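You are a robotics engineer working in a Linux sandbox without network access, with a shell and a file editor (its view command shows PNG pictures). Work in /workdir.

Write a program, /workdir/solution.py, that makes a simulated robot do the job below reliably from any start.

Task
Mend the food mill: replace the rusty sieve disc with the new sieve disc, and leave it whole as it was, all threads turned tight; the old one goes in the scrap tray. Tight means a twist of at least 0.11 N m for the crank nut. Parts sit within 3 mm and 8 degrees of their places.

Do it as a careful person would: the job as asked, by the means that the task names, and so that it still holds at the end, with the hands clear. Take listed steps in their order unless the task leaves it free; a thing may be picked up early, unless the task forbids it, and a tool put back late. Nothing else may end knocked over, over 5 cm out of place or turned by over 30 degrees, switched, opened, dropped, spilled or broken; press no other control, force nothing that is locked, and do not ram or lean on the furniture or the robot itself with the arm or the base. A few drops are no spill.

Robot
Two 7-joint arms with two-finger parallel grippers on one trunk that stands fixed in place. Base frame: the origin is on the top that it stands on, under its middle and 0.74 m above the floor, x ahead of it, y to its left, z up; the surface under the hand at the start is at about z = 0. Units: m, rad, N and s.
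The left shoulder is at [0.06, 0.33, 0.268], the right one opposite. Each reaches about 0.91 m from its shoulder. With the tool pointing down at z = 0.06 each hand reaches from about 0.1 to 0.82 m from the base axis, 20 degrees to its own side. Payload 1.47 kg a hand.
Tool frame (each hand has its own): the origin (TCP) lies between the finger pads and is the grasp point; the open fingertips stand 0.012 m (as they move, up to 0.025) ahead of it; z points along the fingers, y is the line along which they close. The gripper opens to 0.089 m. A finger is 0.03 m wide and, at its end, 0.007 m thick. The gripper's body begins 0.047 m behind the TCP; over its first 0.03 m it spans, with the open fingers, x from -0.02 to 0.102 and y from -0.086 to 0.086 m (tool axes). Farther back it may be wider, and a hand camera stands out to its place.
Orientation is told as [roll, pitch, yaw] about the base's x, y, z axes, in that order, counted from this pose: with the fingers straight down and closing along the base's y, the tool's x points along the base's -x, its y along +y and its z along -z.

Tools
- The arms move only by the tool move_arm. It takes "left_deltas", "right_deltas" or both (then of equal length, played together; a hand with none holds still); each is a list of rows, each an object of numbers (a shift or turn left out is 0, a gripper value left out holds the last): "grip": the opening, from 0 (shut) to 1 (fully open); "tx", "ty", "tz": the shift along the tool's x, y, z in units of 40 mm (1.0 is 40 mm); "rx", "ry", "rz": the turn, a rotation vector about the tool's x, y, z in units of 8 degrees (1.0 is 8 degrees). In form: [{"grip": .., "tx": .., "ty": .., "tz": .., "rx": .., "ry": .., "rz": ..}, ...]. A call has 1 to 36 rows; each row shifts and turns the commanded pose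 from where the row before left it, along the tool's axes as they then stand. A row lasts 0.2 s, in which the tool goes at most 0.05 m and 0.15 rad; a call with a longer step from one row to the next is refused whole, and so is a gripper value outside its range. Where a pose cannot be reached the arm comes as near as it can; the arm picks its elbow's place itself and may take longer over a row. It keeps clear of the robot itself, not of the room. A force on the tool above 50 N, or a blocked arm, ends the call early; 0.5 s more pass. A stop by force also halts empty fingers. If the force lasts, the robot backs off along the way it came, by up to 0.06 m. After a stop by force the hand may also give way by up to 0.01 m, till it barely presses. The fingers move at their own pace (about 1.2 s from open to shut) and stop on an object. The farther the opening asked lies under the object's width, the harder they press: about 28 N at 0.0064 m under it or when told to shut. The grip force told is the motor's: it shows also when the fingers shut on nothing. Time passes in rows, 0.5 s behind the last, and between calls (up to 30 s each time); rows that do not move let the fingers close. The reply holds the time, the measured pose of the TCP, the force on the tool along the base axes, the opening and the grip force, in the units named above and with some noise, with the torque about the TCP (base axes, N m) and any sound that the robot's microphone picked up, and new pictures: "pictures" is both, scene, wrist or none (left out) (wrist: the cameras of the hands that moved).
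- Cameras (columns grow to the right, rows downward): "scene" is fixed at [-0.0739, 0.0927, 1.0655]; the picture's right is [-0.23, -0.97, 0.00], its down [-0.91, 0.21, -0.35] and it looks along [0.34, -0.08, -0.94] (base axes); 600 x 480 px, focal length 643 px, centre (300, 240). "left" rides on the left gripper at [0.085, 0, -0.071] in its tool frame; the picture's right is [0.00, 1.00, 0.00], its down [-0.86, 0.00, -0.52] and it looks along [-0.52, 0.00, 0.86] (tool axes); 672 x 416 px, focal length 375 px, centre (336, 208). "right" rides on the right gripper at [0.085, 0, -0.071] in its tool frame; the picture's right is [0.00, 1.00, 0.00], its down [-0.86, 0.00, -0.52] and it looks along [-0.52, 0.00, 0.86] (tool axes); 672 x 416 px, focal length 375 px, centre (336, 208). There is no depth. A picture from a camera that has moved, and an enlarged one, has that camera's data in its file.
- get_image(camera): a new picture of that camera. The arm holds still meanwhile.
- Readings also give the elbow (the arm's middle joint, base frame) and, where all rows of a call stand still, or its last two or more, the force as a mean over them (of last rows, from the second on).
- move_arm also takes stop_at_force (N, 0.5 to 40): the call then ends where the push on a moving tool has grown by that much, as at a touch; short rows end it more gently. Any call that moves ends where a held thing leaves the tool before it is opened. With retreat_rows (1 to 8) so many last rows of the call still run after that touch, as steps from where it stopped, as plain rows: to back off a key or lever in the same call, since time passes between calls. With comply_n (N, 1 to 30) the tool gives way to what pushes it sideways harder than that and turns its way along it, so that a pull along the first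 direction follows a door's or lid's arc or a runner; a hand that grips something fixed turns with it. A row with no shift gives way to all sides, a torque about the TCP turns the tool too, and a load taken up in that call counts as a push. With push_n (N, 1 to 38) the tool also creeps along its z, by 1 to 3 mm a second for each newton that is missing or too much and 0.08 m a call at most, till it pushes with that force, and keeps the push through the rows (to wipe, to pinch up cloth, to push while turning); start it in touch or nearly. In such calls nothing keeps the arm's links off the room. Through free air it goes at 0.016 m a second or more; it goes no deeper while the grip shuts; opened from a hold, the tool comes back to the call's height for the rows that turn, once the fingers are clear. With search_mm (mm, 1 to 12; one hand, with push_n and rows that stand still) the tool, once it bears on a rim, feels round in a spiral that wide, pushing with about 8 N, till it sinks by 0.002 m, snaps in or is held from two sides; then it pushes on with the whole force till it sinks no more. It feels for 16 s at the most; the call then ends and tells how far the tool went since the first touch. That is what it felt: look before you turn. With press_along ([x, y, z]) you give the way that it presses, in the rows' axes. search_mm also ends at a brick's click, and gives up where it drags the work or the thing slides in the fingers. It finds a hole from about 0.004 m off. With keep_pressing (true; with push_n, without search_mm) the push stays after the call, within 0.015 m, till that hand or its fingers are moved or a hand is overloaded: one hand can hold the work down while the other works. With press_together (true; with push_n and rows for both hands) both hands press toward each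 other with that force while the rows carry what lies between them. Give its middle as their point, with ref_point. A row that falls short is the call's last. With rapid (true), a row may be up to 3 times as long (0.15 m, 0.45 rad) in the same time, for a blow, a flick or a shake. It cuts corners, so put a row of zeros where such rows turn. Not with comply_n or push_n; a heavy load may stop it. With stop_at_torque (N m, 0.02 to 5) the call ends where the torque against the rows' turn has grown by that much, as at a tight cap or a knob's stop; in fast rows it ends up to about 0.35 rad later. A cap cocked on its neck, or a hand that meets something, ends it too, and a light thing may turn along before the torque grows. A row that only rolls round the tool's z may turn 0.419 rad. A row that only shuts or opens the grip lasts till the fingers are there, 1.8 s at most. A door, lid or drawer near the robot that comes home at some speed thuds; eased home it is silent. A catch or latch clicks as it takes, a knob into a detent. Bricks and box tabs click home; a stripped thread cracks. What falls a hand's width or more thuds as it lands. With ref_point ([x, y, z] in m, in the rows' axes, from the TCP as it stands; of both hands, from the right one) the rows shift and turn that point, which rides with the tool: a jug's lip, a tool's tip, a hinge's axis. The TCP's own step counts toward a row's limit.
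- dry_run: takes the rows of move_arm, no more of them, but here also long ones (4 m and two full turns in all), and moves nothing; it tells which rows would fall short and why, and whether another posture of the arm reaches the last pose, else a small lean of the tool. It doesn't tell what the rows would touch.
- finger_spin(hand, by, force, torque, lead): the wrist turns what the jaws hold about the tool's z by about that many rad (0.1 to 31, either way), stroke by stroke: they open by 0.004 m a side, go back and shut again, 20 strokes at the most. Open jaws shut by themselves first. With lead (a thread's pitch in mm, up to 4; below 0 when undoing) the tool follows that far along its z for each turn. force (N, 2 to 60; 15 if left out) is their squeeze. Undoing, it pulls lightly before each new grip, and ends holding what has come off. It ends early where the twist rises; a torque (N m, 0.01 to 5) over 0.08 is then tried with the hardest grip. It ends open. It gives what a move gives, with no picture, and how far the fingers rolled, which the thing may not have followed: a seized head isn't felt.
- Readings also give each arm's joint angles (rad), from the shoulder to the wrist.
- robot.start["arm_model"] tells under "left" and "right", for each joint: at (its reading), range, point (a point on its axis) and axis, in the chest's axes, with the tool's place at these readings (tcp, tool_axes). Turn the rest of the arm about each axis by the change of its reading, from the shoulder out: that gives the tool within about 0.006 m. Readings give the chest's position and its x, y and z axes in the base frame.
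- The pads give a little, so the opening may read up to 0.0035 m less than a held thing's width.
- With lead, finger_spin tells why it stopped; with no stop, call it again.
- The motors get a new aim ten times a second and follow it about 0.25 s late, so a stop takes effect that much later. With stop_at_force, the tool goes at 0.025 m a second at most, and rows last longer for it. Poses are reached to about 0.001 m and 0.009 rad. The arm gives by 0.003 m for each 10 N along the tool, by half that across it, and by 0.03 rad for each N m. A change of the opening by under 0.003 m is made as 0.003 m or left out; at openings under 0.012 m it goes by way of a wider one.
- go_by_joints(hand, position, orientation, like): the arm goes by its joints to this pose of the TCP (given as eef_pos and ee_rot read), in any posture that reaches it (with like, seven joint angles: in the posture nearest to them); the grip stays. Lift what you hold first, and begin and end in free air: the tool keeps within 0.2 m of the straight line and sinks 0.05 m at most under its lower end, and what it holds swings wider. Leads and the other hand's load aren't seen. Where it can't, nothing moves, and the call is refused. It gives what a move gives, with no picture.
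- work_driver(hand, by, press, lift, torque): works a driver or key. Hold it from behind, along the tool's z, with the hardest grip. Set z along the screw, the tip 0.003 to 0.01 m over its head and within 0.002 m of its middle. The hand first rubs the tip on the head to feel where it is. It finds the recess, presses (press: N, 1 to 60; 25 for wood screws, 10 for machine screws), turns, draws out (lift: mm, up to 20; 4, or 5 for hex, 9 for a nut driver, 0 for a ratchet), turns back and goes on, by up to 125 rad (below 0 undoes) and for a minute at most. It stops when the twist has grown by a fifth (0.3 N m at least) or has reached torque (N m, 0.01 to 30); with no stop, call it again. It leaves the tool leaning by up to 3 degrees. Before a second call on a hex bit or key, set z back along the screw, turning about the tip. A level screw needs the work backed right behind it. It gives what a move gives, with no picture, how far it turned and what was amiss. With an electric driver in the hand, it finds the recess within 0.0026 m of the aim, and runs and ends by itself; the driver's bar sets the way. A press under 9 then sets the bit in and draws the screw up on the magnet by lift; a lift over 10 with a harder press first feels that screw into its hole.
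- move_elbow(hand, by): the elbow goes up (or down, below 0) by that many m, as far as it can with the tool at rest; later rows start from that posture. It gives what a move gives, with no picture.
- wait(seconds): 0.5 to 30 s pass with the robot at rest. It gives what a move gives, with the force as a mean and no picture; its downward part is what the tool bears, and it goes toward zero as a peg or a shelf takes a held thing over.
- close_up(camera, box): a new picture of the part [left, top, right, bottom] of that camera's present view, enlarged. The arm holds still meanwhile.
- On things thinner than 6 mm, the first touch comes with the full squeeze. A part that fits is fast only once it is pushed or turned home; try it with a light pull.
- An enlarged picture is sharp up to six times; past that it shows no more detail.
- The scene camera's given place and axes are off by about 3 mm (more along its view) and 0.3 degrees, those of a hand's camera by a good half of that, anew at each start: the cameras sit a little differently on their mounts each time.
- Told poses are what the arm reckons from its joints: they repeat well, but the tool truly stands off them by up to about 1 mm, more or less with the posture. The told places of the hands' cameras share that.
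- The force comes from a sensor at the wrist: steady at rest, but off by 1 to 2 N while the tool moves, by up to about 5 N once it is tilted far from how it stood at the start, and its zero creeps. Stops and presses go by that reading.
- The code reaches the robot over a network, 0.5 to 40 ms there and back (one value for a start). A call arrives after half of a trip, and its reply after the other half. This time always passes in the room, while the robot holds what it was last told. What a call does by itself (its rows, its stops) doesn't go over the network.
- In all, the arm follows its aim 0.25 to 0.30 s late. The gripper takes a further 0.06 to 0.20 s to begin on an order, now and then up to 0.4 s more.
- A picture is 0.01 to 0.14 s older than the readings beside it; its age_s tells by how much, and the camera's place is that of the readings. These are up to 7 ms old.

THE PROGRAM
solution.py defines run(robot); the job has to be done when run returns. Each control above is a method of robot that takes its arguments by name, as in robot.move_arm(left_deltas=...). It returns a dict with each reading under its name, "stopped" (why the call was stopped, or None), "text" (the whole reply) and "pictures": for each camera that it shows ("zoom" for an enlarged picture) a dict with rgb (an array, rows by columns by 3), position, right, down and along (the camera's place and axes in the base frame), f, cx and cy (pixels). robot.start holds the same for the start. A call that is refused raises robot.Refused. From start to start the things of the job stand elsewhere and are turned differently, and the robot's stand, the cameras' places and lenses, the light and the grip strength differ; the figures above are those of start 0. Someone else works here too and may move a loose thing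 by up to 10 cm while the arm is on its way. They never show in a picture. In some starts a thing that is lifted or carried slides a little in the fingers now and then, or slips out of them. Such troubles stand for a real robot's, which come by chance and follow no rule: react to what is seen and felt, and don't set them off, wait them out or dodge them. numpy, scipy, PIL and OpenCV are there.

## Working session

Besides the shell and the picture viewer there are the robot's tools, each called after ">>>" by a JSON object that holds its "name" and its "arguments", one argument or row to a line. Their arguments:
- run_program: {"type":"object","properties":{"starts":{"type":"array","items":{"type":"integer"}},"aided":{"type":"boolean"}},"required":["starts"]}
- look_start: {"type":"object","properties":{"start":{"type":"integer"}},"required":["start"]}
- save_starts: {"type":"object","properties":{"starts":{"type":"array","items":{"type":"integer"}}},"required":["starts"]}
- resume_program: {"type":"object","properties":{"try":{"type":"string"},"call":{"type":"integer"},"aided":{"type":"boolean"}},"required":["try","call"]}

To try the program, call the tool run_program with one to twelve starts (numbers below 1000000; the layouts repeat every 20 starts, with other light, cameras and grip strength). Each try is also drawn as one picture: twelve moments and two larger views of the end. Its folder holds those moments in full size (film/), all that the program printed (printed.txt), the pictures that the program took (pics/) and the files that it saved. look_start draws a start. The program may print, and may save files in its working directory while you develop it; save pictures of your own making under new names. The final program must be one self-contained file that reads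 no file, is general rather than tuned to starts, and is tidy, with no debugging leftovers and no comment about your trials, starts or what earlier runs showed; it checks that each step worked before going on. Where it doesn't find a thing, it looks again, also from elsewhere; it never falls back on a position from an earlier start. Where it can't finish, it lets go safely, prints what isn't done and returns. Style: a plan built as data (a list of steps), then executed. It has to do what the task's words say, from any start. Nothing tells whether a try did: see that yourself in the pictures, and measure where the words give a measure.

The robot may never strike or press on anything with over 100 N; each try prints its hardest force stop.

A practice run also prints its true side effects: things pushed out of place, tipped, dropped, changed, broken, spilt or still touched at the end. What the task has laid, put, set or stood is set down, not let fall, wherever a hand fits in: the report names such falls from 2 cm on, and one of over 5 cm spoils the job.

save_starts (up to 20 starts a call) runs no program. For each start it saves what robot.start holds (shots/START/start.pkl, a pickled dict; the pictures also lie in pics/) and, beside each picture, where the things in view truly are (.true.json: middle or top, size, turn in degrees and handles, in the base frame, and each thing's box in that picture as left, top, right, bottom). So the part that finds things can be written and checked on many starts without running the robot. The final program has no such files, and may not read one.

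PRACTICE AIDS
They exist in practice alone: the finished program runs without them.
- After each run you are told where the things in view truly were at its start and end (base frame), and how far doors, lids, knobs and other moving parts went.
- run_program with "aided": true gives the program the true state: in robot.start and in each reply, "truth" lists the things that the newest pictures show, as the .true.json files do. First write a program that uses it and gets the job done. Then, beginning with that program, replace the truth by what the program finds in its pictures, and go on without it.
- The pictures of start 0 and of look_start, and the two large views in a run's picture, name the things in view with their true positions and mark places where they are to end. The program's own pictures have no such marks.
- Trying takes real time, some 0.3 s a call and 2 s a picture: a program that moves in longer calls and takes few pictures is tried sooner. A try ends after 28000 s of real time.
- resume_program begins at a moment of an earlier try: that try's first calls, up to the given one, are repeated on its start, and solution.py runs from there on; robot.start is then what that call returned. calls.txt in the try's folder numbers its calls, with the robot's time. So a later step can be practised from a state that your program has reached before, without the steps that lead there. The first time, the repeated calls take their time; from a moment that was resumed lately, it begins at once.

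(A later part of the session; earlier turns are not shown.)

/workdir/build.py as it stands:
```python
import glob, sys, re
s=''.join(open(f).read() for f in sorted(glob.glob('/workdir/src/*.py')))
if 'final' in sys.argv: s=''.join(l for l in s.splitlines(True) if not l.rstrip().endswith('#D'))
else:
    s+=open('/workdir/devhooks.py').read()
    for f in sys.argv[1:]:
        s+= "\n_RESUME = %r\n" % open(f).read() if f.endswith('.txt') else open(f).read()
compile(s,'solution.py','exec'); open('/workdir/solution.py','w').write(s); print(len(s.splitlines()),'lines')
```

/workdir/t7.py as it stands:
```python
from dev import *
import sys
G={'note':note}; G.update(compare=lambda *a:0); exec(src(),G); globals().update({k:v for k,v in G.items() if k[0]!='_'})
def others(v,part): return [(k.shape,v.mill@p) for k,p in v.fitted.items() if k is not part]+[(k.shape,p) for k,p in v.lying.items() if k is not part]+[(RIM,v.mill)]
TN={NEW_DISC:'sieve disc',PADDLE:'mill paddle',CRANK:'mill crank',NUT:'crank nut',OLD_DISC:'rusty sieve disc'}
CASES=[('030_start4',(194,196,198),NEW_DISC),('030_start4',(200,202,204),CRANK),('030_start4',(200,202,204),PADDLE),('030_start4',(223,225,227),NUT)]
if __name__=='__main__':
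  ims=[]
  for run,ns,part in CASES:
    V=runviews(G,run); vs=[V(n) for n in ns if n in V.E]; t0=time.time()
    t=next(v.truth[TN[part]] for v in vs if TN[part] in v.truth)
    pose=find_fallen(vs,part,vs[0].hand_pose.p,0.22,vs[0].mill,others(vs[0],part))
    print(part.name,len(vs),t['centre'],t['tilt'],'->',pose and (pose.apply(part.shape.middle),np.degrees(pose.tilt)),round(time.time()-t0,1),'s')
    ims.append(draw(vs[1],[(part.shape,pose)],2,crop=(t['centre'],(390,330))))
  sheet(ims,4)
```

```bash
cd /workdir; cat src/j_job.py src/k_plan.py; cat devhooks.py xdrop.py t9.py
```

```text
# ---------------------------------------------------------------- the job

AIMS = [(0, 0), (1, 0), (-1, 0), (0, 1), (0, -1), (2, 0), (-2, 0)]      # in units of a part's play
TIGHT = 0.165           # the twist that the nut is turned to
DRAG = 0.06             # how far the crank turns along with it at the last


class Job(Handling):
    """The actions that the plan is made of. After trouble and recover, each can be begun again."""

    def scrap(self, part):
        if self.is_scrapped(part):
            return
        hand = self.fetch(part)
        for z in (0.13, 0.06):
            for _ in range(5):
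                pose = self.placing(hand, self.lying[TRAY].p + TRAY_FLOOR * UP)
                hand.travel(Pose(pose.p + z * UP - 0.025 * heading(pose.yaw), pose.R))      # so that three of its sides are in view
                view = self.look(hand)
                hold_seen = self.see_hold(hand, view)
                if self.track(hand, view, TRAY) < 0.012:
                    break
            else:
                raise Trouble('the tray does not stay in its place')
        self.set_down(hand, self.lying[TRAY].p + TRAY_FLOOR * UP, hold_seen)
        if not self.is_scrapped(part):
            raise Trouble(f'the {part.name} does not lie in the tray')

    # -------- putting a part on the post

    def seat_of(self, hand, part):
        """Where the held part has to come to lie."""
        if part is CRANK:
            paddle = self.pose_of(PADDLE)
            return Pose.at(at_height(paddle.p, part.seat_z), paddle.yaw + self.seats[CRANK].yaw - self.seats[PADDLE].yaw)
        if part is PADDLE:
            return self.mill @ self.seats[part]
        wrist = hand.side * 2.5 if part is NUT else hand.easy_roll - np.pi
        return Pose.at(at_height(self.mill.p, part.seat_z), hand.yaw_with_wrist(self.mill.p, wrist) + hand.hold.yaw)

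    def bring(self, part):
        """Fetches the part, once all that goes under it is in, and holds it over the post; gives the hand and the seat."""
        for lower in STACK[:STACK.index(part)]:
            self.fit(lower)
        hand = self.fetch(part)
        for _ in range(5):
            if not part.is_held_true(hand.hold):
                break
            seat = self.seat_of(hand, part)
            hand.travel(Pose(at_height(seat.p, CLEAR_Z + 0.002), seat.R) @ hand.hold.inverse())
            view = self.look(hand)
            if not self.see_hold(hand, view):
                break
            if self.track_mill(hand, view) < 0.008 and part.is_held_true(hand.hold):
                if part is CRANK:
                    self.see_in_place(hand, view, PADDLE)
                return hand, self.seat_of(hand, part)
        raise Trouble(f'the {part.name} cannot be brought true over the post')

    def is_seated(self, part):
        return part in self.fitted and self.fitted[part].p[2] < part.seat_z + 0.005

    def fit(self, part):
        """Slides the part onto the post, trying next to the aim where it meets an edge."""
        if self.is_seated(part):
            return
        hand, seat = self.bring(part)
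        if not any(self.enter(hand, part, Pose(seat.p + hand.pose.R @ [x, y, 0] * part.play, seat.R)) for x, y in AIMS):
            raise Trouble(f'the {part.name} does not go onto the post')
        if part is CRANK:       # turned to where it stood, with the paddle
            seat = Pose.at(seat.p, (self.mill @ self.seats[part]).yaw + DRAG)
            held = hand.pose @ hand.hold
            hand.go(held.nudged(np.r_[np.zeros(5), wrap(seat.yaw - held.yaw)], np.zeros(3)) @ hand.hold.inverse())
        hand.let_go()
        self.lose(part, seat)       # until it has been seen there
        hand.rise()
        view = self.look(hand)
        if self.track_mill(hand, view) > 0.015:
            raise Trouble('the mill has moved')
        self.put(part, Pose(at_height(self.mill.p, part.seat_z), seat.R))
        self.see_in_place(hand, view, part, loose=True)
        if not self.is_seated(part):
            raise Trouble(f'the {part.name} stands too high')
        if part is not CRANK:
            self.fitted[part] = Pose.at(part.seat_z * UP, self.fitted[part].yaw)

    def over_entry(self, hand, part, seat):
        """Brings the part to just above where it slides on; gives the hand's pose for the seated part."""
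        home = seat @ hand.hold.inverse()
        start = home.raised(part.entry_z - part.seat_z + 0.004)
        if hand.pose.p[2] > start.p[2] + 0.004:
            hand.settle(Pose(at_height(start.p, hand.pose.p[2]), start.R), 0.0015)
            if hand.feel(start, 4, slowly=0.003):
                raise Trouble(f'the {part.name} met something over the post')
        else:
            hand.go(Pose(at_height(hand.pose.p, start.p[2]), hand.pose.R))
        hand.settle(start, 0.4 * part.play)
        return home

    def enter(self, hand, part, seat):
        """One try at sliding the part down to that seat; tells whether it got there."""
        home = self.over_entry(hand, part, seat)
        depth = part.entry_z - part.seat_z
        note('enter', hand.pose.p, home.p)  #D
        if hand.feel(home.raised(depth - 0.007), 4, slowly=0.02, crawl=0.0015) and hand.pose.p[2] > home.p[2] + depth - 0.004:
            note('stalled', hand.pose.p[2] - home.p[2] - depth, hand.reading('force'))  #D
            return False
        lowest = max(home.p[2], PALM_Z + 0.002)
        hand.slide(Pose(at_height(home.p, lowest - 0.003 * (lowest == home.p[2])), home.R), 5, slowly=0.008)
        note('down', hand.pose.p[2] - lowest, hand.reading('force'))  #D
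        if hand.pose.p[2] > lowest + 0.004:
            raise Trouble(f'the {part.name} sticks on the post')
        return True

    # -------- the nut

    def start_nut(self):
        """Sets the nut on the post and turns it under a light push; a light pull shows whether its thread has taken."""
        hand, seat = self.bring(NUT)
        if not hand.feel(self.over_entry(hand, NUT, seat), 3, slowly=0.02, crawl=0.0015):
            raise Trouble('the nut did not meet the post')
        nut = hand.pose @ hand.hold
        note('nut on post', nut.p, hand.reading('force'))  #D
        angles = np.arange(0.135, hand.room_to_turn(-1), 0.135)
        hand.part = None
        self.lose(NUT, nut)         # until it is known to be fast
        hand.play(hand.rows_through([Pose.at(nut.p, nut.yaw - angle) @ hand.hold.inverse() for angle in angles]), push_n=4)
        nut = hand.pose @ hand.hold
        note('first stroke', nut.p, hand.reading('force'), hand.wrist)  #D
        fast = hand.tug()
        del self.lost[NUT]
        if not fast:
            hand.part = NUT
            raise Trouble('the thread does not take')
        self.fitted[NUT], self.free_turn = Pose(nut.p[2] * UP), self.free_turn - angles[-1]
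        if hand.pose.tilt > 0.03 or apart(hand.pose.p, nut.p) > 0.0015:
            hand.play([grip_row(hand.opening + 0.012)])
            hand.settle(Pose.at(nut.p - NUT.true_holds[0].pose.p[2] * UP, hand.pose.yaw), 0.0008)
            hand.shut_on(NUT, hand.gripped_width)

    def tighten(self):
        if self.working.opening > self.working.gripped_width + 0.005:
            self.start_nut()
        hand = self.working
        for _ in range(16):
            self.regrip_nut(hand, -1)
            fast = min(hand.room_to_turn(-1), max(0.0, self.free_turn - 2.3))
            slow = max(0.0, hand.room_to_turn(-1) - fast - 0.1)
            rows = roll_rows(-fast, 0.41, PITCH) + roll_rows(-slow, 0.13, PITCH)
            bears = hand.play(rows + [STILL], stop_at_torque=0.07 if slow else 0.12)
            self.nut_turned(-fast - slow)
            note('do', fast, slow, bears, hand.pose.p, hand.twist, hand.opening, hand.wrist)  #D
            if bears and self.snug(hand):
                hand.let_go()
                return
        raise Trouble('the nut does not get tight')

    def snug(self, hand):
        """Turns on in small steps and reads the twist at rest; tells whether the nut is tight."""
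        if hand.room_to_turn(-1) < 1.0:
            self.regrip_nut(hand, -1)
        twists = []
        while len(twists) < 26:
            hand.play(([] if twists else [HOLD_DOWN]) + roll_rows(-0.044, 0.1) + [STILL] * 2)
            twists.append(hand.twist)
            note('snug', hand.twist, hand.opening, hand.reading('force'), hand.pose.p, np.degrees(hand.pose.yaw))  #D
            if twists[-1] >= TIGHT or min(twists[-8:]) >= 0.125 and len(twists) >= 8:
                return True
            if len(twists) >= 7 and max(twists[-7:]) < 0.04:
                break
        return False

    # -------- at the end, and after trouble

    def inspect(self):
        """Looks from two sides whether every part sits in its place."""
        hand, views = self.working, []
        for turn in (0.0, 1.5 if hand.easy_roll < np.pi else -1.5):
            hand.travel(hand.over(self.mill.p, 0.18, hand.easy_roll + turn), opening=0.06)
            views.append(self.look(hand))
            if self.track_mill(hand, views[-1]) > 0.015:
                raise Trouble('the mill has moved')
        for part in reversed(STACK):
            seat = self.mill @ self.seats[part]
            pose = find_near(views, part, Pose(seat.p, self.pose_of(part).R), self.in_the_way(hand, but=part), loose=True)
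            compare(part.name, pose)  #D
            if pose is None or np.linalg.norm(pose.p - seat.p) > 0.003 or pose.tilt > 0.14:
                raise Trouble(f'the {part.name} does not sit in its place')
            self.fitted[part] = self.mill.inverse() @ pose

    def clear_hands(self):
        for hand in (self.left, self.right):
            hand.rest()

    def empty_hands(self):
        for hand in (self.left, self.right):
            if not hand.part and hand.opening < 0.036:
                hand.let_go()
            hand.rise(by_feel=True)
            if hand.part:
                self.park(hand)

    def recover(self):
        """Empties the hands, finds what is lost, and stands every loose part upright on the open table."""
        self.empty_hands()
        for thing in list(self.lost):
            self.seek(thing)
        for part in [thing for thing in self.lying if thing is not TRAY]:
            self.lay_aside(part)


# ---------------------------------------------------------------- the plan

@dataclass
class Step:
    aim: str
    action: object
    arguments: tuple = ()
    tries: int = 12


PLAN = [
    Step('find the mill, the tray and the new disc', Job.survey, tries=2),
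    Step('note how the mill is built', Job.study_mill),
    Step('undo the crank nut and lay it aside', Job.lay_aside, (NUT,)),
    Step('lift the crank off and lay it aside', Job.lay_aside, (CRANK,)),
    Step('lift the paddle out and lay it aside', Job.lay_aside, (PADDLE,)),
    Step('put the rusty disc in the scrap tray', Job.scrap, (OLD_DISC,)),
    Step('put the new disc in', Job.fit, (NEW_DISC,)),
    Step('put the paddle back', Job.fit, (PADDLE,)),
    Step('put the crank back', Job.fit, (CRANK,)),
    Step('start the crank nut on its thread', Job.start_nut),
    Step('turn the crank nut tight', Job.tighten),
    Step('check that the mill is whole', Job.inspect, tries=2),
    Step('take the hands clear', Job.clear_hands),
]
LAST_RESORT = [
    Step('set down what is held', Job.empty_hands, tries=3),
    Step('take the hands clear', Job.clear_hands, tries=1),
]


def carry_out(job, step):
    """Tries the step, recovering after each trouble; tells whether it is done."""
    for attempt in range(step.tries):
        try:
            if attempt and step in PLAN:
                job.recover()
            note('=====', step.aim); snapshot(job, step, attempt)  #D
            step.action(job, *step.arguments)
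            return True
        except Exception as trouble:
            print(f'{step.aim}: {trouble}')
            trace(trouble)  #D
            if isinstance(trouble, Slipped):
                job.lose(trouble.part, trouble.pose)
    return False


def run(robot):
    job = Job(robot)
    for number, step in enumerate(PLAN):
        if skip(job, number): continue  #D
        if not carry_out(job, step):
            for resort in LAST_RESORT:
                carry_out(job, resort)
            print('Not done: ' + '; '.join(rest.aim for rest in PLAN[number:]))
            return
    print('The mill is mended.')


# ======== development hooks
import pickle as _pk, traceback as _tb, time as _time
np.set_printoptions(suppress=True, precision=4, linewidth=200)
_D = dict(n=0, t=0.0, truth={}, views=[], job=None, maps=[], pics=0)
_NAMES = {'new sieve disc': 'sieve disc', 'paddle': 'mill paddle', 'crank': 'mill crank'}
def _fmt(x):
    if isinstance(x, (float, np.floating)): return round(float(x), 4)
    if isinstance(x, np.ndarray): return x.round(4 if np.abs(x).max() < 1 else 1)
    return x
import builtins as _bi
def note(*a):
    with open('log.txt', 'a') as f: _bi.print(f"  [{_D['n']} {_D['t']:.0f}s]", *map(_fmt, a), file=f)
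def print(*a): _bi.print(f"[{_D['n']}]", *a); note('PRINT', *a)
def log_call(link, control, arguments, reply):
    _D['n'] += 1; _D['t'] = reply.get('t', _D['t'])
    if reply.get('stopped') and 'asked' not in reply['stopped']: note('STOP', control, reply['stopped'])
    for k in reply:
        if 'sound' in k or 'hear' in k: print('SOUND', reply[k])
    if control == 'dry_run' and 'fall short' in reply['text']: note('dry', reply['text'][:230].replace(chr(10), ' '))
    if control == 'get_image': _D['truth'] = {t['name']: t for t in reply.get('truth') or []}
def log_view(job, hand, view):
    _D['job'] = job
    P = lambda p: None if p is None else (p.p.copy(), p.R.copy())
    _D['views'].append(dict(n=_D['n'], hand=hand.name, pose=P(hand.pose), opening=hand.opening, mount=P(hand.mount), tint=hand.palette, part=hand.part and hand.part.name,
                            hold=P(hand.hold), mill=P(job.mill), fitted={k.name: P(v) for k, v in job.fitted.items()}, lying={k.name: P(v) for k, v in job.lying.items()}, truth=_D['truth'], joints=hand.reading('joint angles'), lost={k.name: P(v) for k, v in job.lost.items()}))
    _pk.dump(_D['views'], open('views.pkl', 'wb'))
def log_map(job, spot, cost):
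    note('spot', spot, cost)
    im = np.dstack([job.table.known * 200] * 3).astype(np.uint8)
    for c, r in job.footprints(): im[job.table.distance(c) < r] = (200, 100, 0)
    im[job.table.distance(spot) < 0.02] = (0, 0, 255)
    cv2.imwrite(f"map{_D['n']}.png", cv2.resize(im.transpose(1, 0, 2)[::-1, ::-1], None, fx=4, fy=4, interpolation=cv2.INTER_NEAREST))
def compare(name, pose):
    t = _D['truth'].get(_NAMES.get(name, name))
    if not t or 'centre' not in t or pose is None: return
    off = {'crank': (0.0317, 0, 0.0168), 'paddle': (0.009, 0, 0.034), 'food mill bowl': (-0.0513, 0.0085, 0.059), 'crank nut': (0, 0, 0.0085)}.get(name, (0, 0, 0.01))
    a = np.radians(t['yaw'])
    c = Pose.at(pose.p, a + (0 if name in ('crank', 'paddle', 'food mill bowl') else 0)).apply(off) if name != 'crank' else pose.apply(off)
    note('   truth', name, 'err mm', ((c - t['centre']) * 1e3).round(1), 'yaw', round(np.degrees(pose.yaw), 1), t['yaw'], 'tilt', round(np.degrees(pose.tilt), 1), t['tilt'], 'at', t['centre'])
_run = run
def run(robot):
    try: _run(robot)
    except Exception: _tb.print_exc(); print(_tb.format_exc())
    note('end')
import io as _io, base64 as _b64, zlib as _zl
_THINGS = {t.name: t for t in (TRAY, OLD_DISC, NEW_DISC, PADDLE, CRANK, NUT)}
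_RESUME = None
def trace(e):
    if not isinstance(e, Trouble): print(_tb.format_exc())
def snapshot(job, step, attempt=0):
    _D['step'] = step
    class P(_pk.Pickler):
        def persistent_id(self, o):
            if isinstance(o, Thing): return ('T', o.name)
            if isinstance(o, Link): return ('L',)
            if isinstance(o, Hand): return ('H', o.name)
            if isinstance(o, Pose): return ('P', o.p.tolist(), o.R.tolist())
            if isinstance(o, Table): return ('M', np.packbits(o.known).tobytes())
    f = _io.BytesIO(); P(f).dump((PLAN.index(step) if step in PLAN else -1, _D['n'], job.__dict__, job.left.__dict__, job.right.__dict__))
    open(f"state_{_D['n']}.txt", 'w').write(_b64.b64encode(_zl.compress(f.getvalue())).decode())
def skip(job, number):
    global _RESUME
    if _RESUME is None: return False
    if isinstance(_RESUME, str):
        class U(_pk.Unpickler):
            def persistent_load(self, i):
                if i[0] == 'T': return _THINGS[i[1]]
                if i[0] == 'L': return job.left.link
                if i[0] == 'H': return hands[i[1]]
                if i[0] == 'P': return Pose(np.array(i[1]), np.array(i[2]))
                t = Table(); t.known = np.unpackbits(np.frombuffer(i[1], np.uint8))[:t.known.size].reshape(t.known.shape).astype(bool); return t
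        hands = dict(left=job.left, right=job.right)
        _RESUME, _D['n'], j, l, r = U(_io.BytesIO(_zl.decompress(_b64.b64decode(_RESUME)))).load()
        job.__dict__.update(j); job.left.__dict__.update(l); job.right.__dict__.update(r)
    if number < _RESUME: return True
    _RESUME = None
    return False
_FITS = []
def note_fit(score, count=None, pose=None, rests=True):
    if pose is not None: return _FITS.append((score, count, pose)) if rests else None
    L = sorted(_FITS, key=lambda f: -(f[0] - score) * f[1]); _FITS.clear(); out = []
    for s, c, p in L:
        if all(np.linalg.norm(p.p - q.p) > 0.008 or np.linalg.norm(p.R[:, 2] - q.R[:, 2]) > 0.5 for _, _, q in out): out.append((s, c, p))
    return ' '.join(f"{s:.2f}x{c:.0f}@({p.p[0]:.3f},{p.p[1]:.3f},{p.p[2]:.3f})/{np.degrees(p.tilt):.0f}" for s, c, p in out[:3])

# forced drops, for testing the recovery
_DROP_P, _DROP_ONLY, _DROP_SEED, _DROP_SHARE = 0.35, None, 0, None
_go = Hand.go
_dropped = dict(seen=set(), rng=None)
def _go_drop(self, target, step=0.035, opening=None):
    if self.part and apart(self.pose.p, target.p) > 0.06 and _D.get('step') and self.part in (_D['step'].arguments or (NUT,)):
        key = _D['step'].aim
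        if _dropped['rng'] is None: _dropped['rng'] = np.random.default_rng(_DROP_SEED + int(abs(self.link.robot.start['left_eef_pos'][0] * 1e4 + self.link.robot.start['right_eef_pos'][1] * 1e7)))
        if key not in _dropped['seen']:
            _dropped['seen'].add(key); rng = _dropped['rng']
            chance, share = rng.random(), float(np.clip(rng.uniform(-0.2, 1.1), 0, 1))
            share = share if _DROP_SHARE is None else _DROP_SHARE
            if chance < _DROP_P and (_DROP_ONLY is None or any(w in key for w in _DROP_ONLY)):
                rows = self.rows_through(self.path(self.pose, target, step)); k = int(share * len(rows))
                print('FORCED DROP', self.part.name, round(share, 2))
                part = self.part; self.part = None
                self.play(rows[:k] + [dict(row, **grip_row(self.opening + 0.008)) for row in (rows[k:] + [STILL] * 4)[:4]])
                self.part = part
                self.play([grip_row(0.0)])
    return _go(self, target, step, opening)
Hand.go = _go_drop
# offline test of find_fallen on every logged search:  t9.py [run-glob ...] [part=word] [max=N] [n=..] [cols=]
from t7 import *
import re, multiprocessing as mp
h=open('/workdir/devhooks.py').read(); exec(h[h.index('_FITS = []'):],G)
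NAME={t.name:t for t in TN}
def cases(runs):
    for r in runs:
        r,_,ns=r.partition(':')
        for d in sorted(glob.glob(f'/workdir/runs/{r}*' if not ns else f'/workdir/runs/{r}')):
            if not os.path.exists(d+'/views.pkl'): continue
            for m in re.finditer(r'\[(\d+) \d+s\] fallen (crank nut|crank|paddle|new sieve disc|rusty sieve disc)',open(d+'/log.txt').read()):
                if not ns or m[1] in ns.split(','): yield os.path.basename(d),int(m[1]),m[2]
LOG=[]
def scene(run,n):
    V=runviews(G,run); ns=[k for k in V.ns if k<=n]; vs=[V(k) for k in ns[-3:]]; v=vs[-1]
    job=Job(type('R',(),dict(start={}))); job.mill,job.fitted,job.lying=v.mill,v.fitted,v.lying
    for k in ns:
        if not V.E[k][0]['part']: job.table.take_in(V(k))
    job.table.explain(job.footprints()); return job,vs
def one(c):
    run,n,name=c; part=NAME[name]; job,vs=scene(run,n); job.forget(part)
    t=next((v.truth[TN[part]] for v in vs if TN[part] in v.truth),None); LOG.clear(); G['note']=lambda *a:LOG.append(a); t0=time.process_time()
    v=vs[-1]; z=v.hand_pose.p[2]
    _,pose=job.make_out(job.right,vs,part,v.hand_pose.p,z,v.mill@Pose(part.seat_z*UP))
    cl=None if pose is None else pose.apply(part.shape.cloud); mid=None if pose is None else (cl.min(0)+cl.max(0))/2
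    err=None if pose is None or t is None else np.linalg.norm(mid-t['centre'])*1e3
    txt=f"{run[:3]}_{run[9:]} {n} {name[:5]} z{z:.2f} d{t and round(apart(t['centre'],v.hand_pose.p),2)} t{t and t['tilt']} -> "+('none' if pose is None else f"err {err and round(err)}")+f" | {[a[1] for a in LOG if a[0]=='anchors']} {time.process_time()-t0:.0f}s "+[a for a in LOG if a[0]=='fallen'][-1][2]
    c=mid if pose is not None else np.array(t['centre'] if t else v.hand_pose.p)
    return txt,np.hstack([draw(u,[(part.shape,pose,others(v,part))],2 if part is NUT else 1,crop=(c,(220,220)))[::1] for u in vs]),pose and (pose.p,pose.R)
if __name__=='__main__':
    opt=dict(a.split('=') for a in sys.argv[1:] if '=' in a)
    C=[c for c in cases([a for a in sys.argv[1:] if '=' not in a]) if opt.get('part','') in c[2]]
    seen={}; C=[c for c in C if seen.setdefault(c[0],[]).append(0) or len(seen[c[0]])<=int(opt.get('max',99))]
    with mp.Pool(int(os.cpu_count())) as p: R=p.map(one,C,1)
    for k,r in enumerate(R): print(k,r[0][:int(opt.get('w',175))])
    sheet([r[1] for r in R],int(opt.get('cols',2)))
    old=pickle.load(open('found.pkl','rb')) if os.path.exists('found.pkl') else {}
    pickle.dump({**old,**{c:r[2] for c,r in zip(C,R)}},open('found.pkl','wb'))
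```

```bash
cd /workdir; cp -r src old/src_v6; export OMP_NUM_THREADS=1 OPENBLAS_NUM_THREADS=1; python3 build.py; python3 t9.py 038_start5:543,583 038_start3:99 038_start9:98 w=190
```

```text
2220 lines
0 038_5 543 crank z0.24 d0.73 t90 -> none | [0, 22] 2s 0.00x0@(0.398,-0.066,0.109)/0 0.00x0@(0.398,-0.066,0.126)/180 -0.15x46@(0.604,0.606,0.015)/98
1 038_5 583 crank z0.24 d0.46 t90 -> none | [0, 74] 3s 0.00x0@(0.398,-0.066,0.109)/0 0.00x0@(0.398,-0.066,0.126)/180 0.12x84@(0.799,-0.533,0.019)/112
2 038_3 99 crank z0.24 d0.1 t90 -> err 2 | [1874, 303] 6s 0.35x314@(0.199,-0.232,0.014)/91 0.28x302@(0.186,-0.220,0.013)/84 0.01x2@(0.266,0.000,0.101)/111
3 038_9 98 crank z0.24 d0.02 t90 -> err 1 | [170, 326] 6s 0.28x306@(0.306,-0.275,0.014)/90 0.00x0@(0.314,-0.069,0.109)/0 0.00x2@(0.308,-0.073,0.128)/128
```

>>> {"name": "run_program", "arguments": {
  "starts": [62,67,70,71,72,73,74,75,76,78,79,61],
  "aided": true
}}

```text
start 62: the program ran to its end; ended at 268 s after 420 calls; force stops 0; side effects: none; picture: runs/040_start62/film.png
truly, at the start (base frame, m): food mill bowl middle [0.318, -0.039, 0.059], turned -91.0 degrees; sieve disc middle [0.332, -0.313, 0.01], turned 16.0 degrees; mill paddle middle [0.309, -0.098, 0.07], turned -91.0 degrees; mill crank middle [0.309, -0.122, 0.11], turned -91.0 degrees; crank nut middle [0.309, -0.09, 0.117], turned -91.0 degrees; rusty sieve disc middle [0.309, -0.09, 0.042], turned -91.0 degrees; scrap tray inside top [0.25, 0.32, 0.004], turned -90.0 degrees; leaflet middle [0.592, -0.04, 0.133], turned -96.0 degrees; scrap tray middle [0.25, 0.32, 0.01], turned -90.0 degrees
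truly, at the end (base frame, m): food mill bowl middle [0.314, -0.038, 0.059], turned -87.0 degrees; sieve disc middle [0.332, -0.313, 0.01], turned 16.0 degrees; mill paddle middle [0.309, -0.098, 0.07], turned -81.0 degrees; mill crank middle [0.189, 0.086, 0.017], turned -73.0 degrees; crank nut middle [0.4, -0.42, 0.009], turned -152.0 degrees; rusty sieve disc middle [0.309, -0.09, 0.042], turned -87.0 degrees; scrap tray inside top [0.25, 0.32, 0.004], turned -90.0 degrees; scrap tray middle [0.25, 0.32, 0.01], turned -90.0 degrees; leaflet middle [0.592, -0.04, 0.133], turned -96.0 degrees
[139] lift the paddle out and lay it aside: go_by_joints was refused: it found no way there; nothing moved
[163] lift the paddle out and lay it aside: go_by_joints was refused: it found no way there; nothing moved
[187] lift the paddle out and lay it aside: go_by_joints was refused: it found no way there; nothing moved
[211] lift the paddle out and lay it aside: go_by_joints was refused: it found no way there; nothing moved
[235] lift the paddle out and lay it aside: go_by_joints was refused: it found no way there; nothing moved
[259] lift the paddle out and lay it aside: go_by_joints was refused: it found no way there; nothing moved
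[283] lift the paddle out and lay it aside: go_by_joints was refused: it found no way there; nothing moved
[307] lift the paddle out and lay it aside: go_by_joints was refused: it found no way there; nothing moved
[331] lift the paddle out and lay it aside: go_by_joints was refused: it found no way there; nothing moved
[355] lift the paddle out and lay it aside: go_by_joints was refused: it found no way there; nothing moved
[379] lift the paddle out and lay it aside: go_by_joints was refused: it found no way there; nothing moved
[403] lift the paddle out and lay it aside: go_by_joints was refused: it found no way there; nothing moved
[407] take the hands clear: go_by_joints was refused: it found no way there; nothing moved
[407] Not done: lift the paddle out and lay it aside; put the rusty disc in the scrap tray; put the new disc in; put the paddle back; put the crank back; start the crank nut on its thread; turn the crank nut tight; check that the mill is whole; take the hands clear

start 67: the program ran to its end; ended at 610 s after 308 calls; force stops 0; side effects: none; picture: runs/040_start67/film.png
truly, at the start (base frame, m): food mill bowl middle [0.304, 0.003, 0.059], turned -71.0 degrees; sieve disc middle [0.245, -0.293, 0.01], turned 118.0 degrees; mill paddle middle [0.316, -0.056, 0.07], turned -71.0 degrees; mill crank middle [0.324, -0.078, 0.11], turned -71.0 degrees; crank nut middle [0.313, -0.048, 0.117], turned -71.0 degrees; rusty sieve disc middle [0.313, -0.048, 0.042], turned -71.0 degrees; scrap tray inside top [0.3, 0.27, 0.004], turned -90.0 degrees; scrap tray middle [0.3, 0.27, 0.01], turned -90.0 degrees; leaflet middle [0.652, -0.005, 0.133], turned -95.0 degrees
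truly, at the end (base frame, m): food mill bowl middle [0.307, 0.008, 0.059], turned -72.0 degrees; rusty sieve disc middle [0.299, 0.272, 0.014], turned -30.0 degrees; scrap tray inside top [0.3, 0.27, 0.004], turned -90.0 degrees
[308] The mill is mended.

start 70: the program ran to its end; ended at 615 s after 311 calls; force stops 0; side effects: none; picture: runs/040_start70/film.png
truly, at the start (base frame, m): food mill bowl middle [0.347, 0.112, 0.059], turned -95.0 degrees; sieve disc middle [0.162, -0.181, 0.01], turned -6.0 degrees; mill paddle middle [0.332, 0.053, 0.07], turned -95.0 degrees; mill crank middle [0.331, 0.03, 0.11], turned -95.0 degrees; crank nut middle [0.334, 0.062, 0.117], turned -95.0 degrees; rusty sieve disc middle [0.334, 0.062, 0.042], turned -95.0 degrees; scrap tray inside top [0.3, 0.37, 0.004], turned -90.0 degrees; leaflet middle [0.615, 0.063, 0.133], turned -97.0 degrees; scrap tray middle [0.3, 0.37, 0.01], turned -90.0 degrees
truly, at the end (base frame, m): food mill bowl middle [0.348, 0.112, 0.059], turned -96.0 degrees; sieve disc middle [0.334, 0.062, 0.042], turned 0.0 degrees; mill paddle middle [0.333, 0.054, 0.07], turned -99.0 degrees; mill crank middle [0.329, 0.031, 0.11], turned -101.0 degrees; crank nut middle [0.334, 0.062, 0.117], turned 146.0 degrees; rusty sieve disc middle [0.3, 0.37, 0.014], turned -35.0 degrees; scrap tray inside top [0.3, 0.37, 0.004], turned -90.0 degrees; scrap tray middle [0.3, 0.37, 0.01], turned -90.0 degrees
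[311] The mill is mended.

start 71: the program ran to its end; ended at 716 s after 374 calls; force stops 0; side effects: none; picture: runs/040_start71/film.png
truly, at the start (base frame, m): food mill bowl middle [0.263, 0.015, 0.059], turned -96.0 degrees; sieve disc middle [0.296, -0.238, 0.01], turned -105.0 degrees; mill paddle middle [0.248, -0.044, 0.07], turned -96.0 degrees; mill crank middle [0.246, -0.067, 0.11], turned -96.0 degrees; crank nut middle [0.249, -0.035, 0.117], turned -96.0 degrees; rusty sieve disc middle [0.249, -0.035, 0.042], turned -96.0 degrees; scrap tray inside top [0.3, 0.27, 0.004], turned -90.0 degrees; scrap tray middle [0.3, 0.27, 0.01], turned -90.0 degrees; leaflet middle [0.646, 0.01, 0.133], turned -81.0 degrees
truly, at the end (base frame, m): food mill bowl middle [0.263, 0.016, 0.059], turned -96.0 degrees; sieve disc middle [0.25, -0.034, 0.042], turned -68.0 degrees; mill paddle middle [0.248, -0.042, 0.07], turned -98.0 degrees; mill crank middle [0.245, -0.065, 0.111], turned -99.0 degrees; crank nut middle [0.249, -0.034, 0.117], turned -2.0 degrees; rusty sieve disc middle [0.302, 0.27, 0.014], turned 51.0 degrees; scrap tray inside top [0.3, 0.27, 0.004], turned -90.0 degrees
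[164] put the rusty disc in the scrap tray: the rusty sieve disc slipped out of the fingers
[246] put the paddle back: the paddle sticks on the post
[293] put the crank back: the crank slipped out of the fingers
[374] The mill is mended.

start 72: the program ran to its end; ended at 645 s after 328 calls; force stops 0; side effects: none; picture: runs/040_start72/film.png
truly, at the start (base frame, m): food mill bowl middle [0.407, 0.007, 0.059], turned -90.0 degrees; sieve disc middle [0.116, -0.158, 0.01], turned -53.0 degrees; mill paddle middle [0.399, -0.053, 0.07], turned -90.0 degrees; mill crank middle [0.399, -0.077, 0.11], turned -90.0 degrees; crank nut middle [0.399, -0.045, 0.117], turned -90.0 degrees; rusty sieve disc middle [0.399, -0.045, 0.042], turned -90.0 degrees; scrap tray inside top [0.3, 0.27, 0.004], turned -90.0 degrees; leaflet middle [0.649, 0.078, 0.133], turned -97.0 degrees; scrap tray middle [0.3, 0.27, 0.01], turned -90.0 degrees
truly, at the end (base frame, m): food mill bowl middle [0.405, 0.005, 0.059], turned -92.0 degrees; mill paddle middle [0.394, -0.055, 0.07], turned -95.0 degrees; rusty sieve disc middle [0.3, 0.27, 0.014], turned -56.0 degrees; scrap tray inside top [0.3, 0.27, 0.004], turned -90.0 degrees
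[328] The mill is mended.

start 73: the program ran to its end; ended at 673 s after 357 calls; force stops 0; side effects: none; picture: runs/040_start73/film.png
truly, at the start (base frame, m): food mill bowl middle [0.283, -0.035, 0.059], turned -79.0 degrees; sieve disc middle [0.287, -0.333, 0.01], turned -138.0 degrees; mill paddle middle [0.285, -0.095, 0.07], turned -79.0 degrees; mill crank middle [0.29, -0.119, 0.11], turned -79.0 degrees; crank nut middle [0.284, -0.087, 0.117], turned -79.0 degrees; rusty sieve disc middle [0.284, -0.087, 0.042], turned -79.0 degrees; scrap tray inside top [0.25, 0.27, 0.004], turned -90.0 degrees; leaflet middle [0.56, 0.083, 0.133], turned -101.0 degrees; scrap tray middle [0.25, 0.27, 0.01], turned -90.0 degrees
truly, at the end (base frame, m): food mill bowl middle [0.282, -0.037, 0.059], turned -81.0 degrees; rusty sieve disc middle [0.25, 0.273, 0.014], turned -61.0 degrees; scrap tray inside top [0.25, 0.27, 0.004], turned -90.0 degrees
[278] start the crank nut on its thread: the crank nut is not where it was expected
[347] check that the mill is whole: the crank does not sit in its place
[357] The mill is mended.

start 74: the program ran to its end; ended at 535 s after 270 calls; force stops 0; side effects: mill paddle is still touched; picture: runs/040_start74/film.png
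truly, at the start (base frame, m): food mill bowl middle [0.251, -0.002, 0.059], turned -91.0 degrees; sieve disc middle [0.272, -0.299, 0.01], turned -34.0 degrees; mill paddle middle [0.24, -0.062, 0.07], turned -91.0 degrees; mill crank middle [0.24, -0.085, 0.11], turned -91.0 degrees; crank nut middle [0.241, -0.053, 0.117], turned -91.0 degrees; rusty sieve disc middle [0.241, -0.053, 0.042], turned -91.0 degrees; leaflet middle [0.569, -0.094, 0.133], turned -78.0 degrees; scrap tray middle [0.3, 0.27, 0.01], turned -90.0 degrees
truly, at the end (base frame, m): food mill bowl middle [0.251, -0.002, 0.059], turned -92.0 degrees; sieve disc middle [0.272, -0.299, 0.01], turned -34.0 degrees; mill paddle middle [0.224, -0.601, 0.329], turned -174.0 degrees; mill crank middle [0.203, -0.612, 0.299], turned 97.0 degrees; crank nut middle [0.33, -0.429, 0.009], turned 69.0 degrees; rusty sieve disc middle [0.241, -0.053, 0.042], turned -92.0 degrees; scrap tray inside top [0.3, 0.27, 0.004], turned -90.0 degrees
[110] lift the crank off and lay it aside: the crank slipped out of the fingers
[154] lift the crank off and lay it aside: something lies on the chosen place
[160] lift the crank off and lay it aside: something lies on the chosen place
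[169] lift the crank off and lay it aside: something lies on the chosen place
[179] lift the crank off and lay it aside: something lies on the chosen place
[189] lift the crank off and lay it aside: something lies on the chosen place
[199] lift the crank off and lay it aside: something lies on the chosen place
[209] lift the crank off and lay it aside: something lies on the chosen place
[219] lift the crank off and lay it aside: something lies on the chosen place
[228] lift the crank off and lay it aside: something lies on the chosen place
[234] lift the crank off and lay it aside: something lies on the chosen place
[240] lift the crank off and lay it aside: something lies on the chosen place
[246] set down what is held: something lies on the chosen place
[255] set down what is held: something lies on the chosen place
[264] set down what is held: something lies on the chosen place
[270] Not done: lift the crank off and lay it aside; lift the paddle out and lay it aside; put the rusty disc in the scrap tray; put the new disc in; put the paddle back; put the crank back; start the crank nut on its thread; turn the crank nut tight; check that the mill is whole; take the hands clear

start 75: the program ran to its end; ended at 597 s after 306 calls; force stops 0; side effects: none; picture: runs/040_start75/film.png
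truly, at the start (base frame, m): food mill bowl middle [0.348, 0.001, 0.059], turned -69.0 degrees; sieve disc middle [0.224, -0.271, 0.01], turned -151.0 degrees; mill paddle middle [0.361, -0.058, 0.07], turned -69.0 degrees; mill crank middle [0.37, -0.08, 0.11], turned -69.0 degrees; crank nut middle [0.358, -0.05, 0.117], turned -69.0 degrees; rusty sieve disc middle [0.358, -0.05, 0.042], turned -69.0 degrees; scrap tray inside top [0.3, 0.27, 0.004], turned -90.0 degrees; scrap tray middle [0.3, 0.27, 0.01], turned -90.0 degrees; leaflet middle [0.65, -0.02, 0.133], turned -96.0 degrees
truly, at the end (base frame, m): food mill bowl middle [0.345, -0.003, 0.059], turned -72.0 degrees; sieve disc middle [0.352, -0.054, 0.042], turned -125.0 degrees; mill paddle middle [0.354, -0.062, 0.07], turned -73.0 degrees; mill crank middle [0.362, -0.084, 0.11], turned -73.0 degrees; crank nut middle [0.352, -0.054, 0.117], turned 127.0 degrees; rusty sieve disc middle [0.3, 0.269, 0.014], turned -32.0 degrees; scrap tray inside top [0.3, 0.27, 0.004], turned -90.0 degrees
[306] The mill is mended.

start 76: the program ran to its end; ended at 649 s after 339 calls; force stops 0; side effects: none; picture: runs/040_start76/film.png
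truly, at the start (base frame, m): food mill bowl middle [0.39, -0.142, 0.059], turned -94.0 degrees; sieve disc middle [0.293, -0.42, 0.01], turned -130.0 degrees; mill paddle middle [0.377, -0.201, 0.07], turned -94.0 degrees; mill crank middle [0.376, -0.224, 0.11], turned -94.0 degrees; crank nut middle [0.378, -0.192, 0.117], turned -94.0 degrees; rusty sieve disc middle [0.378, -0.192, 0.042], turned -94.0 degrees; scrap tray inside top [0.25, 0.17, 0.004], turned -90.0 degrees; leaflet middle [0.621, -0.137, 0.133], turned -92.0 degrees
truly, at the end (base frame, m): food mill bowl middle [0.388, -0.142, 0.059], turned -92.0 degrees; sieve disc middle [0.378, -0.193, 0.042], turned -87.0 degrees; mill paddle middle [0.377, -0.201, 0.07], turned -95.0 degrees; mill crank middle [0.376, -0.224, 0.11], turned -96.0 degrees; crank nut middle [0.378, -0.193, 0.117], turned 57.0 degrees; rusty sieve disc middle [0.25, 0.171, 0.014], turned 5.0 degrees; scrap tray inside top [0.25, 0.17, 0.004], turned -90.0 degrees
[162] SOUND thud
[162] put the rusty disc in the scrap tray: the rusty sieve disc slipped out of the fingers
[339] The mill is mended.

start 78: the program ran to its end; ended at 622 s after 313 calls; force stops 0; side effects: none; picture: runs/040_start78/film.png
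truly, at the start (base frame, m): food mill bowl middle [0.397, 0.076, 0.059], turned -104.0 degrees; sieve disc middle [0.161, -0.181, 0.01], turned -31.0 degrees; mill paddle middle [0.374, 0.02, 0.07], turned -104.0 degrees; mill crank middle [0.369, -0.003, 0.11], turned -104.0 degrees; crank nut middle [0.377, 0.028, 0.117], turned -104.0 degrees; rusty sieve disc middle [0.377, 0.028, 0.042], turned -104.0 degrees; scrap tray inside top [0.3, 0.37, 0.004], turned -90.0 degrees; scrap tray middle [0.3, 0.37, 0.01], turned -90.0 degrees; leaflet middle [0.653, 0.132, 0.133], turned -93.0 degrees
truly, at the end (base frame, m): food mill bowl middle [0.396, 0.075, 0.059], turned -105.0 degrees; sieve disc middle [0.374, 0.027, 0.042], turned -38.0 degrees; mill paddle middle [0.372, 0.02, 0.07], turned -106.0 degrees; mill crank middle [0.366, -0.002, 0.111], turned -107.0 degrees; crank nut middle [0.375, 0.028, 0.117], turned -156.0 degrees; rusty sieve disc middle [0.3, 0.369, 0.014], turned -50.0 degrees; scrap tray inside top [0.3, 0.37, 0.004], turned -90.0 degrees; scrap tray middle [0.3, 0.37, 0.01], turned -90.0 degrees
[313] The mill is mended.

start 79: the program ran to its end; ended at 749 s after 386 calls; force stops 0; side effects: mill sieve old was dropped, not set down; picture: runs/040_start79/film.png
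truly, at the start (base frame, m): food mill bowl middle [0.212, -0.048, 0.059], turned -103.0 degrees; sieve disc middle [0.37, -0.336, 0.01], turned -23.0 degrees; mill paddle middle [0.189, -0.105, 0.07], turned -103.0 degrees; mill crank middle [0.185, -0.128, 0.11], turned -103.0 degrees; crank nut middle [0.192, -0.096, 0.117], turned -103.0 degrees; rusty sieve disc middle [0.192, -0.096, 0.042], turned -103.0 degrees; scrap tray inside top [0.25, 0.22, 0.004], turned -90.0 degrees; leaflet middle [0.535, -0.015, 0.133], turned -88.0 degrees; scrap tray middle [0.25, 0.22, 0.01], turned -90.0 degrees
truly, at the end (base frame, m): food mill bowl middle [0.212, -0.051, 0.059], turned -103.0 degrees; sieve disc middle [0.193, -0.099, 0.042], turned 34.0 degrees; mill paddle middle [0.19, -0.107, 0.07], turned -105.0 degrees; mill crank middle [0.184, -0.129, 0.111], turned -107.0 degrees; crank nut middle [0.192, -0.099, 0.117], turned -153.0 degrees; rusty sieve disc middle [0.252, 0.221, 0.014], turned 19.0 degrees; scrap tray inside top [0.25, 0.22, 0.004], turned -90.0 degrees
[173] put the rusty disc in the scrap tray: the rusty sieve disc slipped out of the fingers
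[272] put the paddle back: the paddle slipped out of the fingers
[386] The mill is mended.

start 61: the program ran to its end; ended at 626 s after 319 calls; force stops 0; side effects: none; picture: runs/040_start61/film.png
truly, at the start (base frame, m): food mill bowl middle [0.208, -0.015, 0.059], turned -85.0 degrees; sieve disc middle [0.336, -0.268, 0.01], turned 176.0 degrees; mill paddle middle [0.203, -0.075, 0.07], turned -85.0 degrees; mill crank middle [0.206, -0.099, 0.11], turned -85.0 degrees; crank nut middle [0.203, -0.066, 0.117], turned -85.0 degrees; rusty sieve disc middle [0.203, -0.066, 0.042], turned -85.0 degrees; scrap tray inside top [0.3, 0.27, 0.004], turned -90.0 degrees; leaflet middle [0.601, 0.019, 0.133], turned -109.0 degrees; scrap tray middle [0.3, 0.27, 0.01], turned -90.0 degrees
truly, at the end (base frame, m): food mill bowl middle [0.206, -0.012, 0.059], turned -84.0 degrees; mill crank middle [0.205, -0.095, 0.11], turned -88.0 degrees; rusty sieve disc middle [0.3, 0.27, 0.014], turned -48.0 degrees; scrap tray inside top [0.3, 0.27, 0.004], turned -90.0 degrees
[319] The mill is mended.
```

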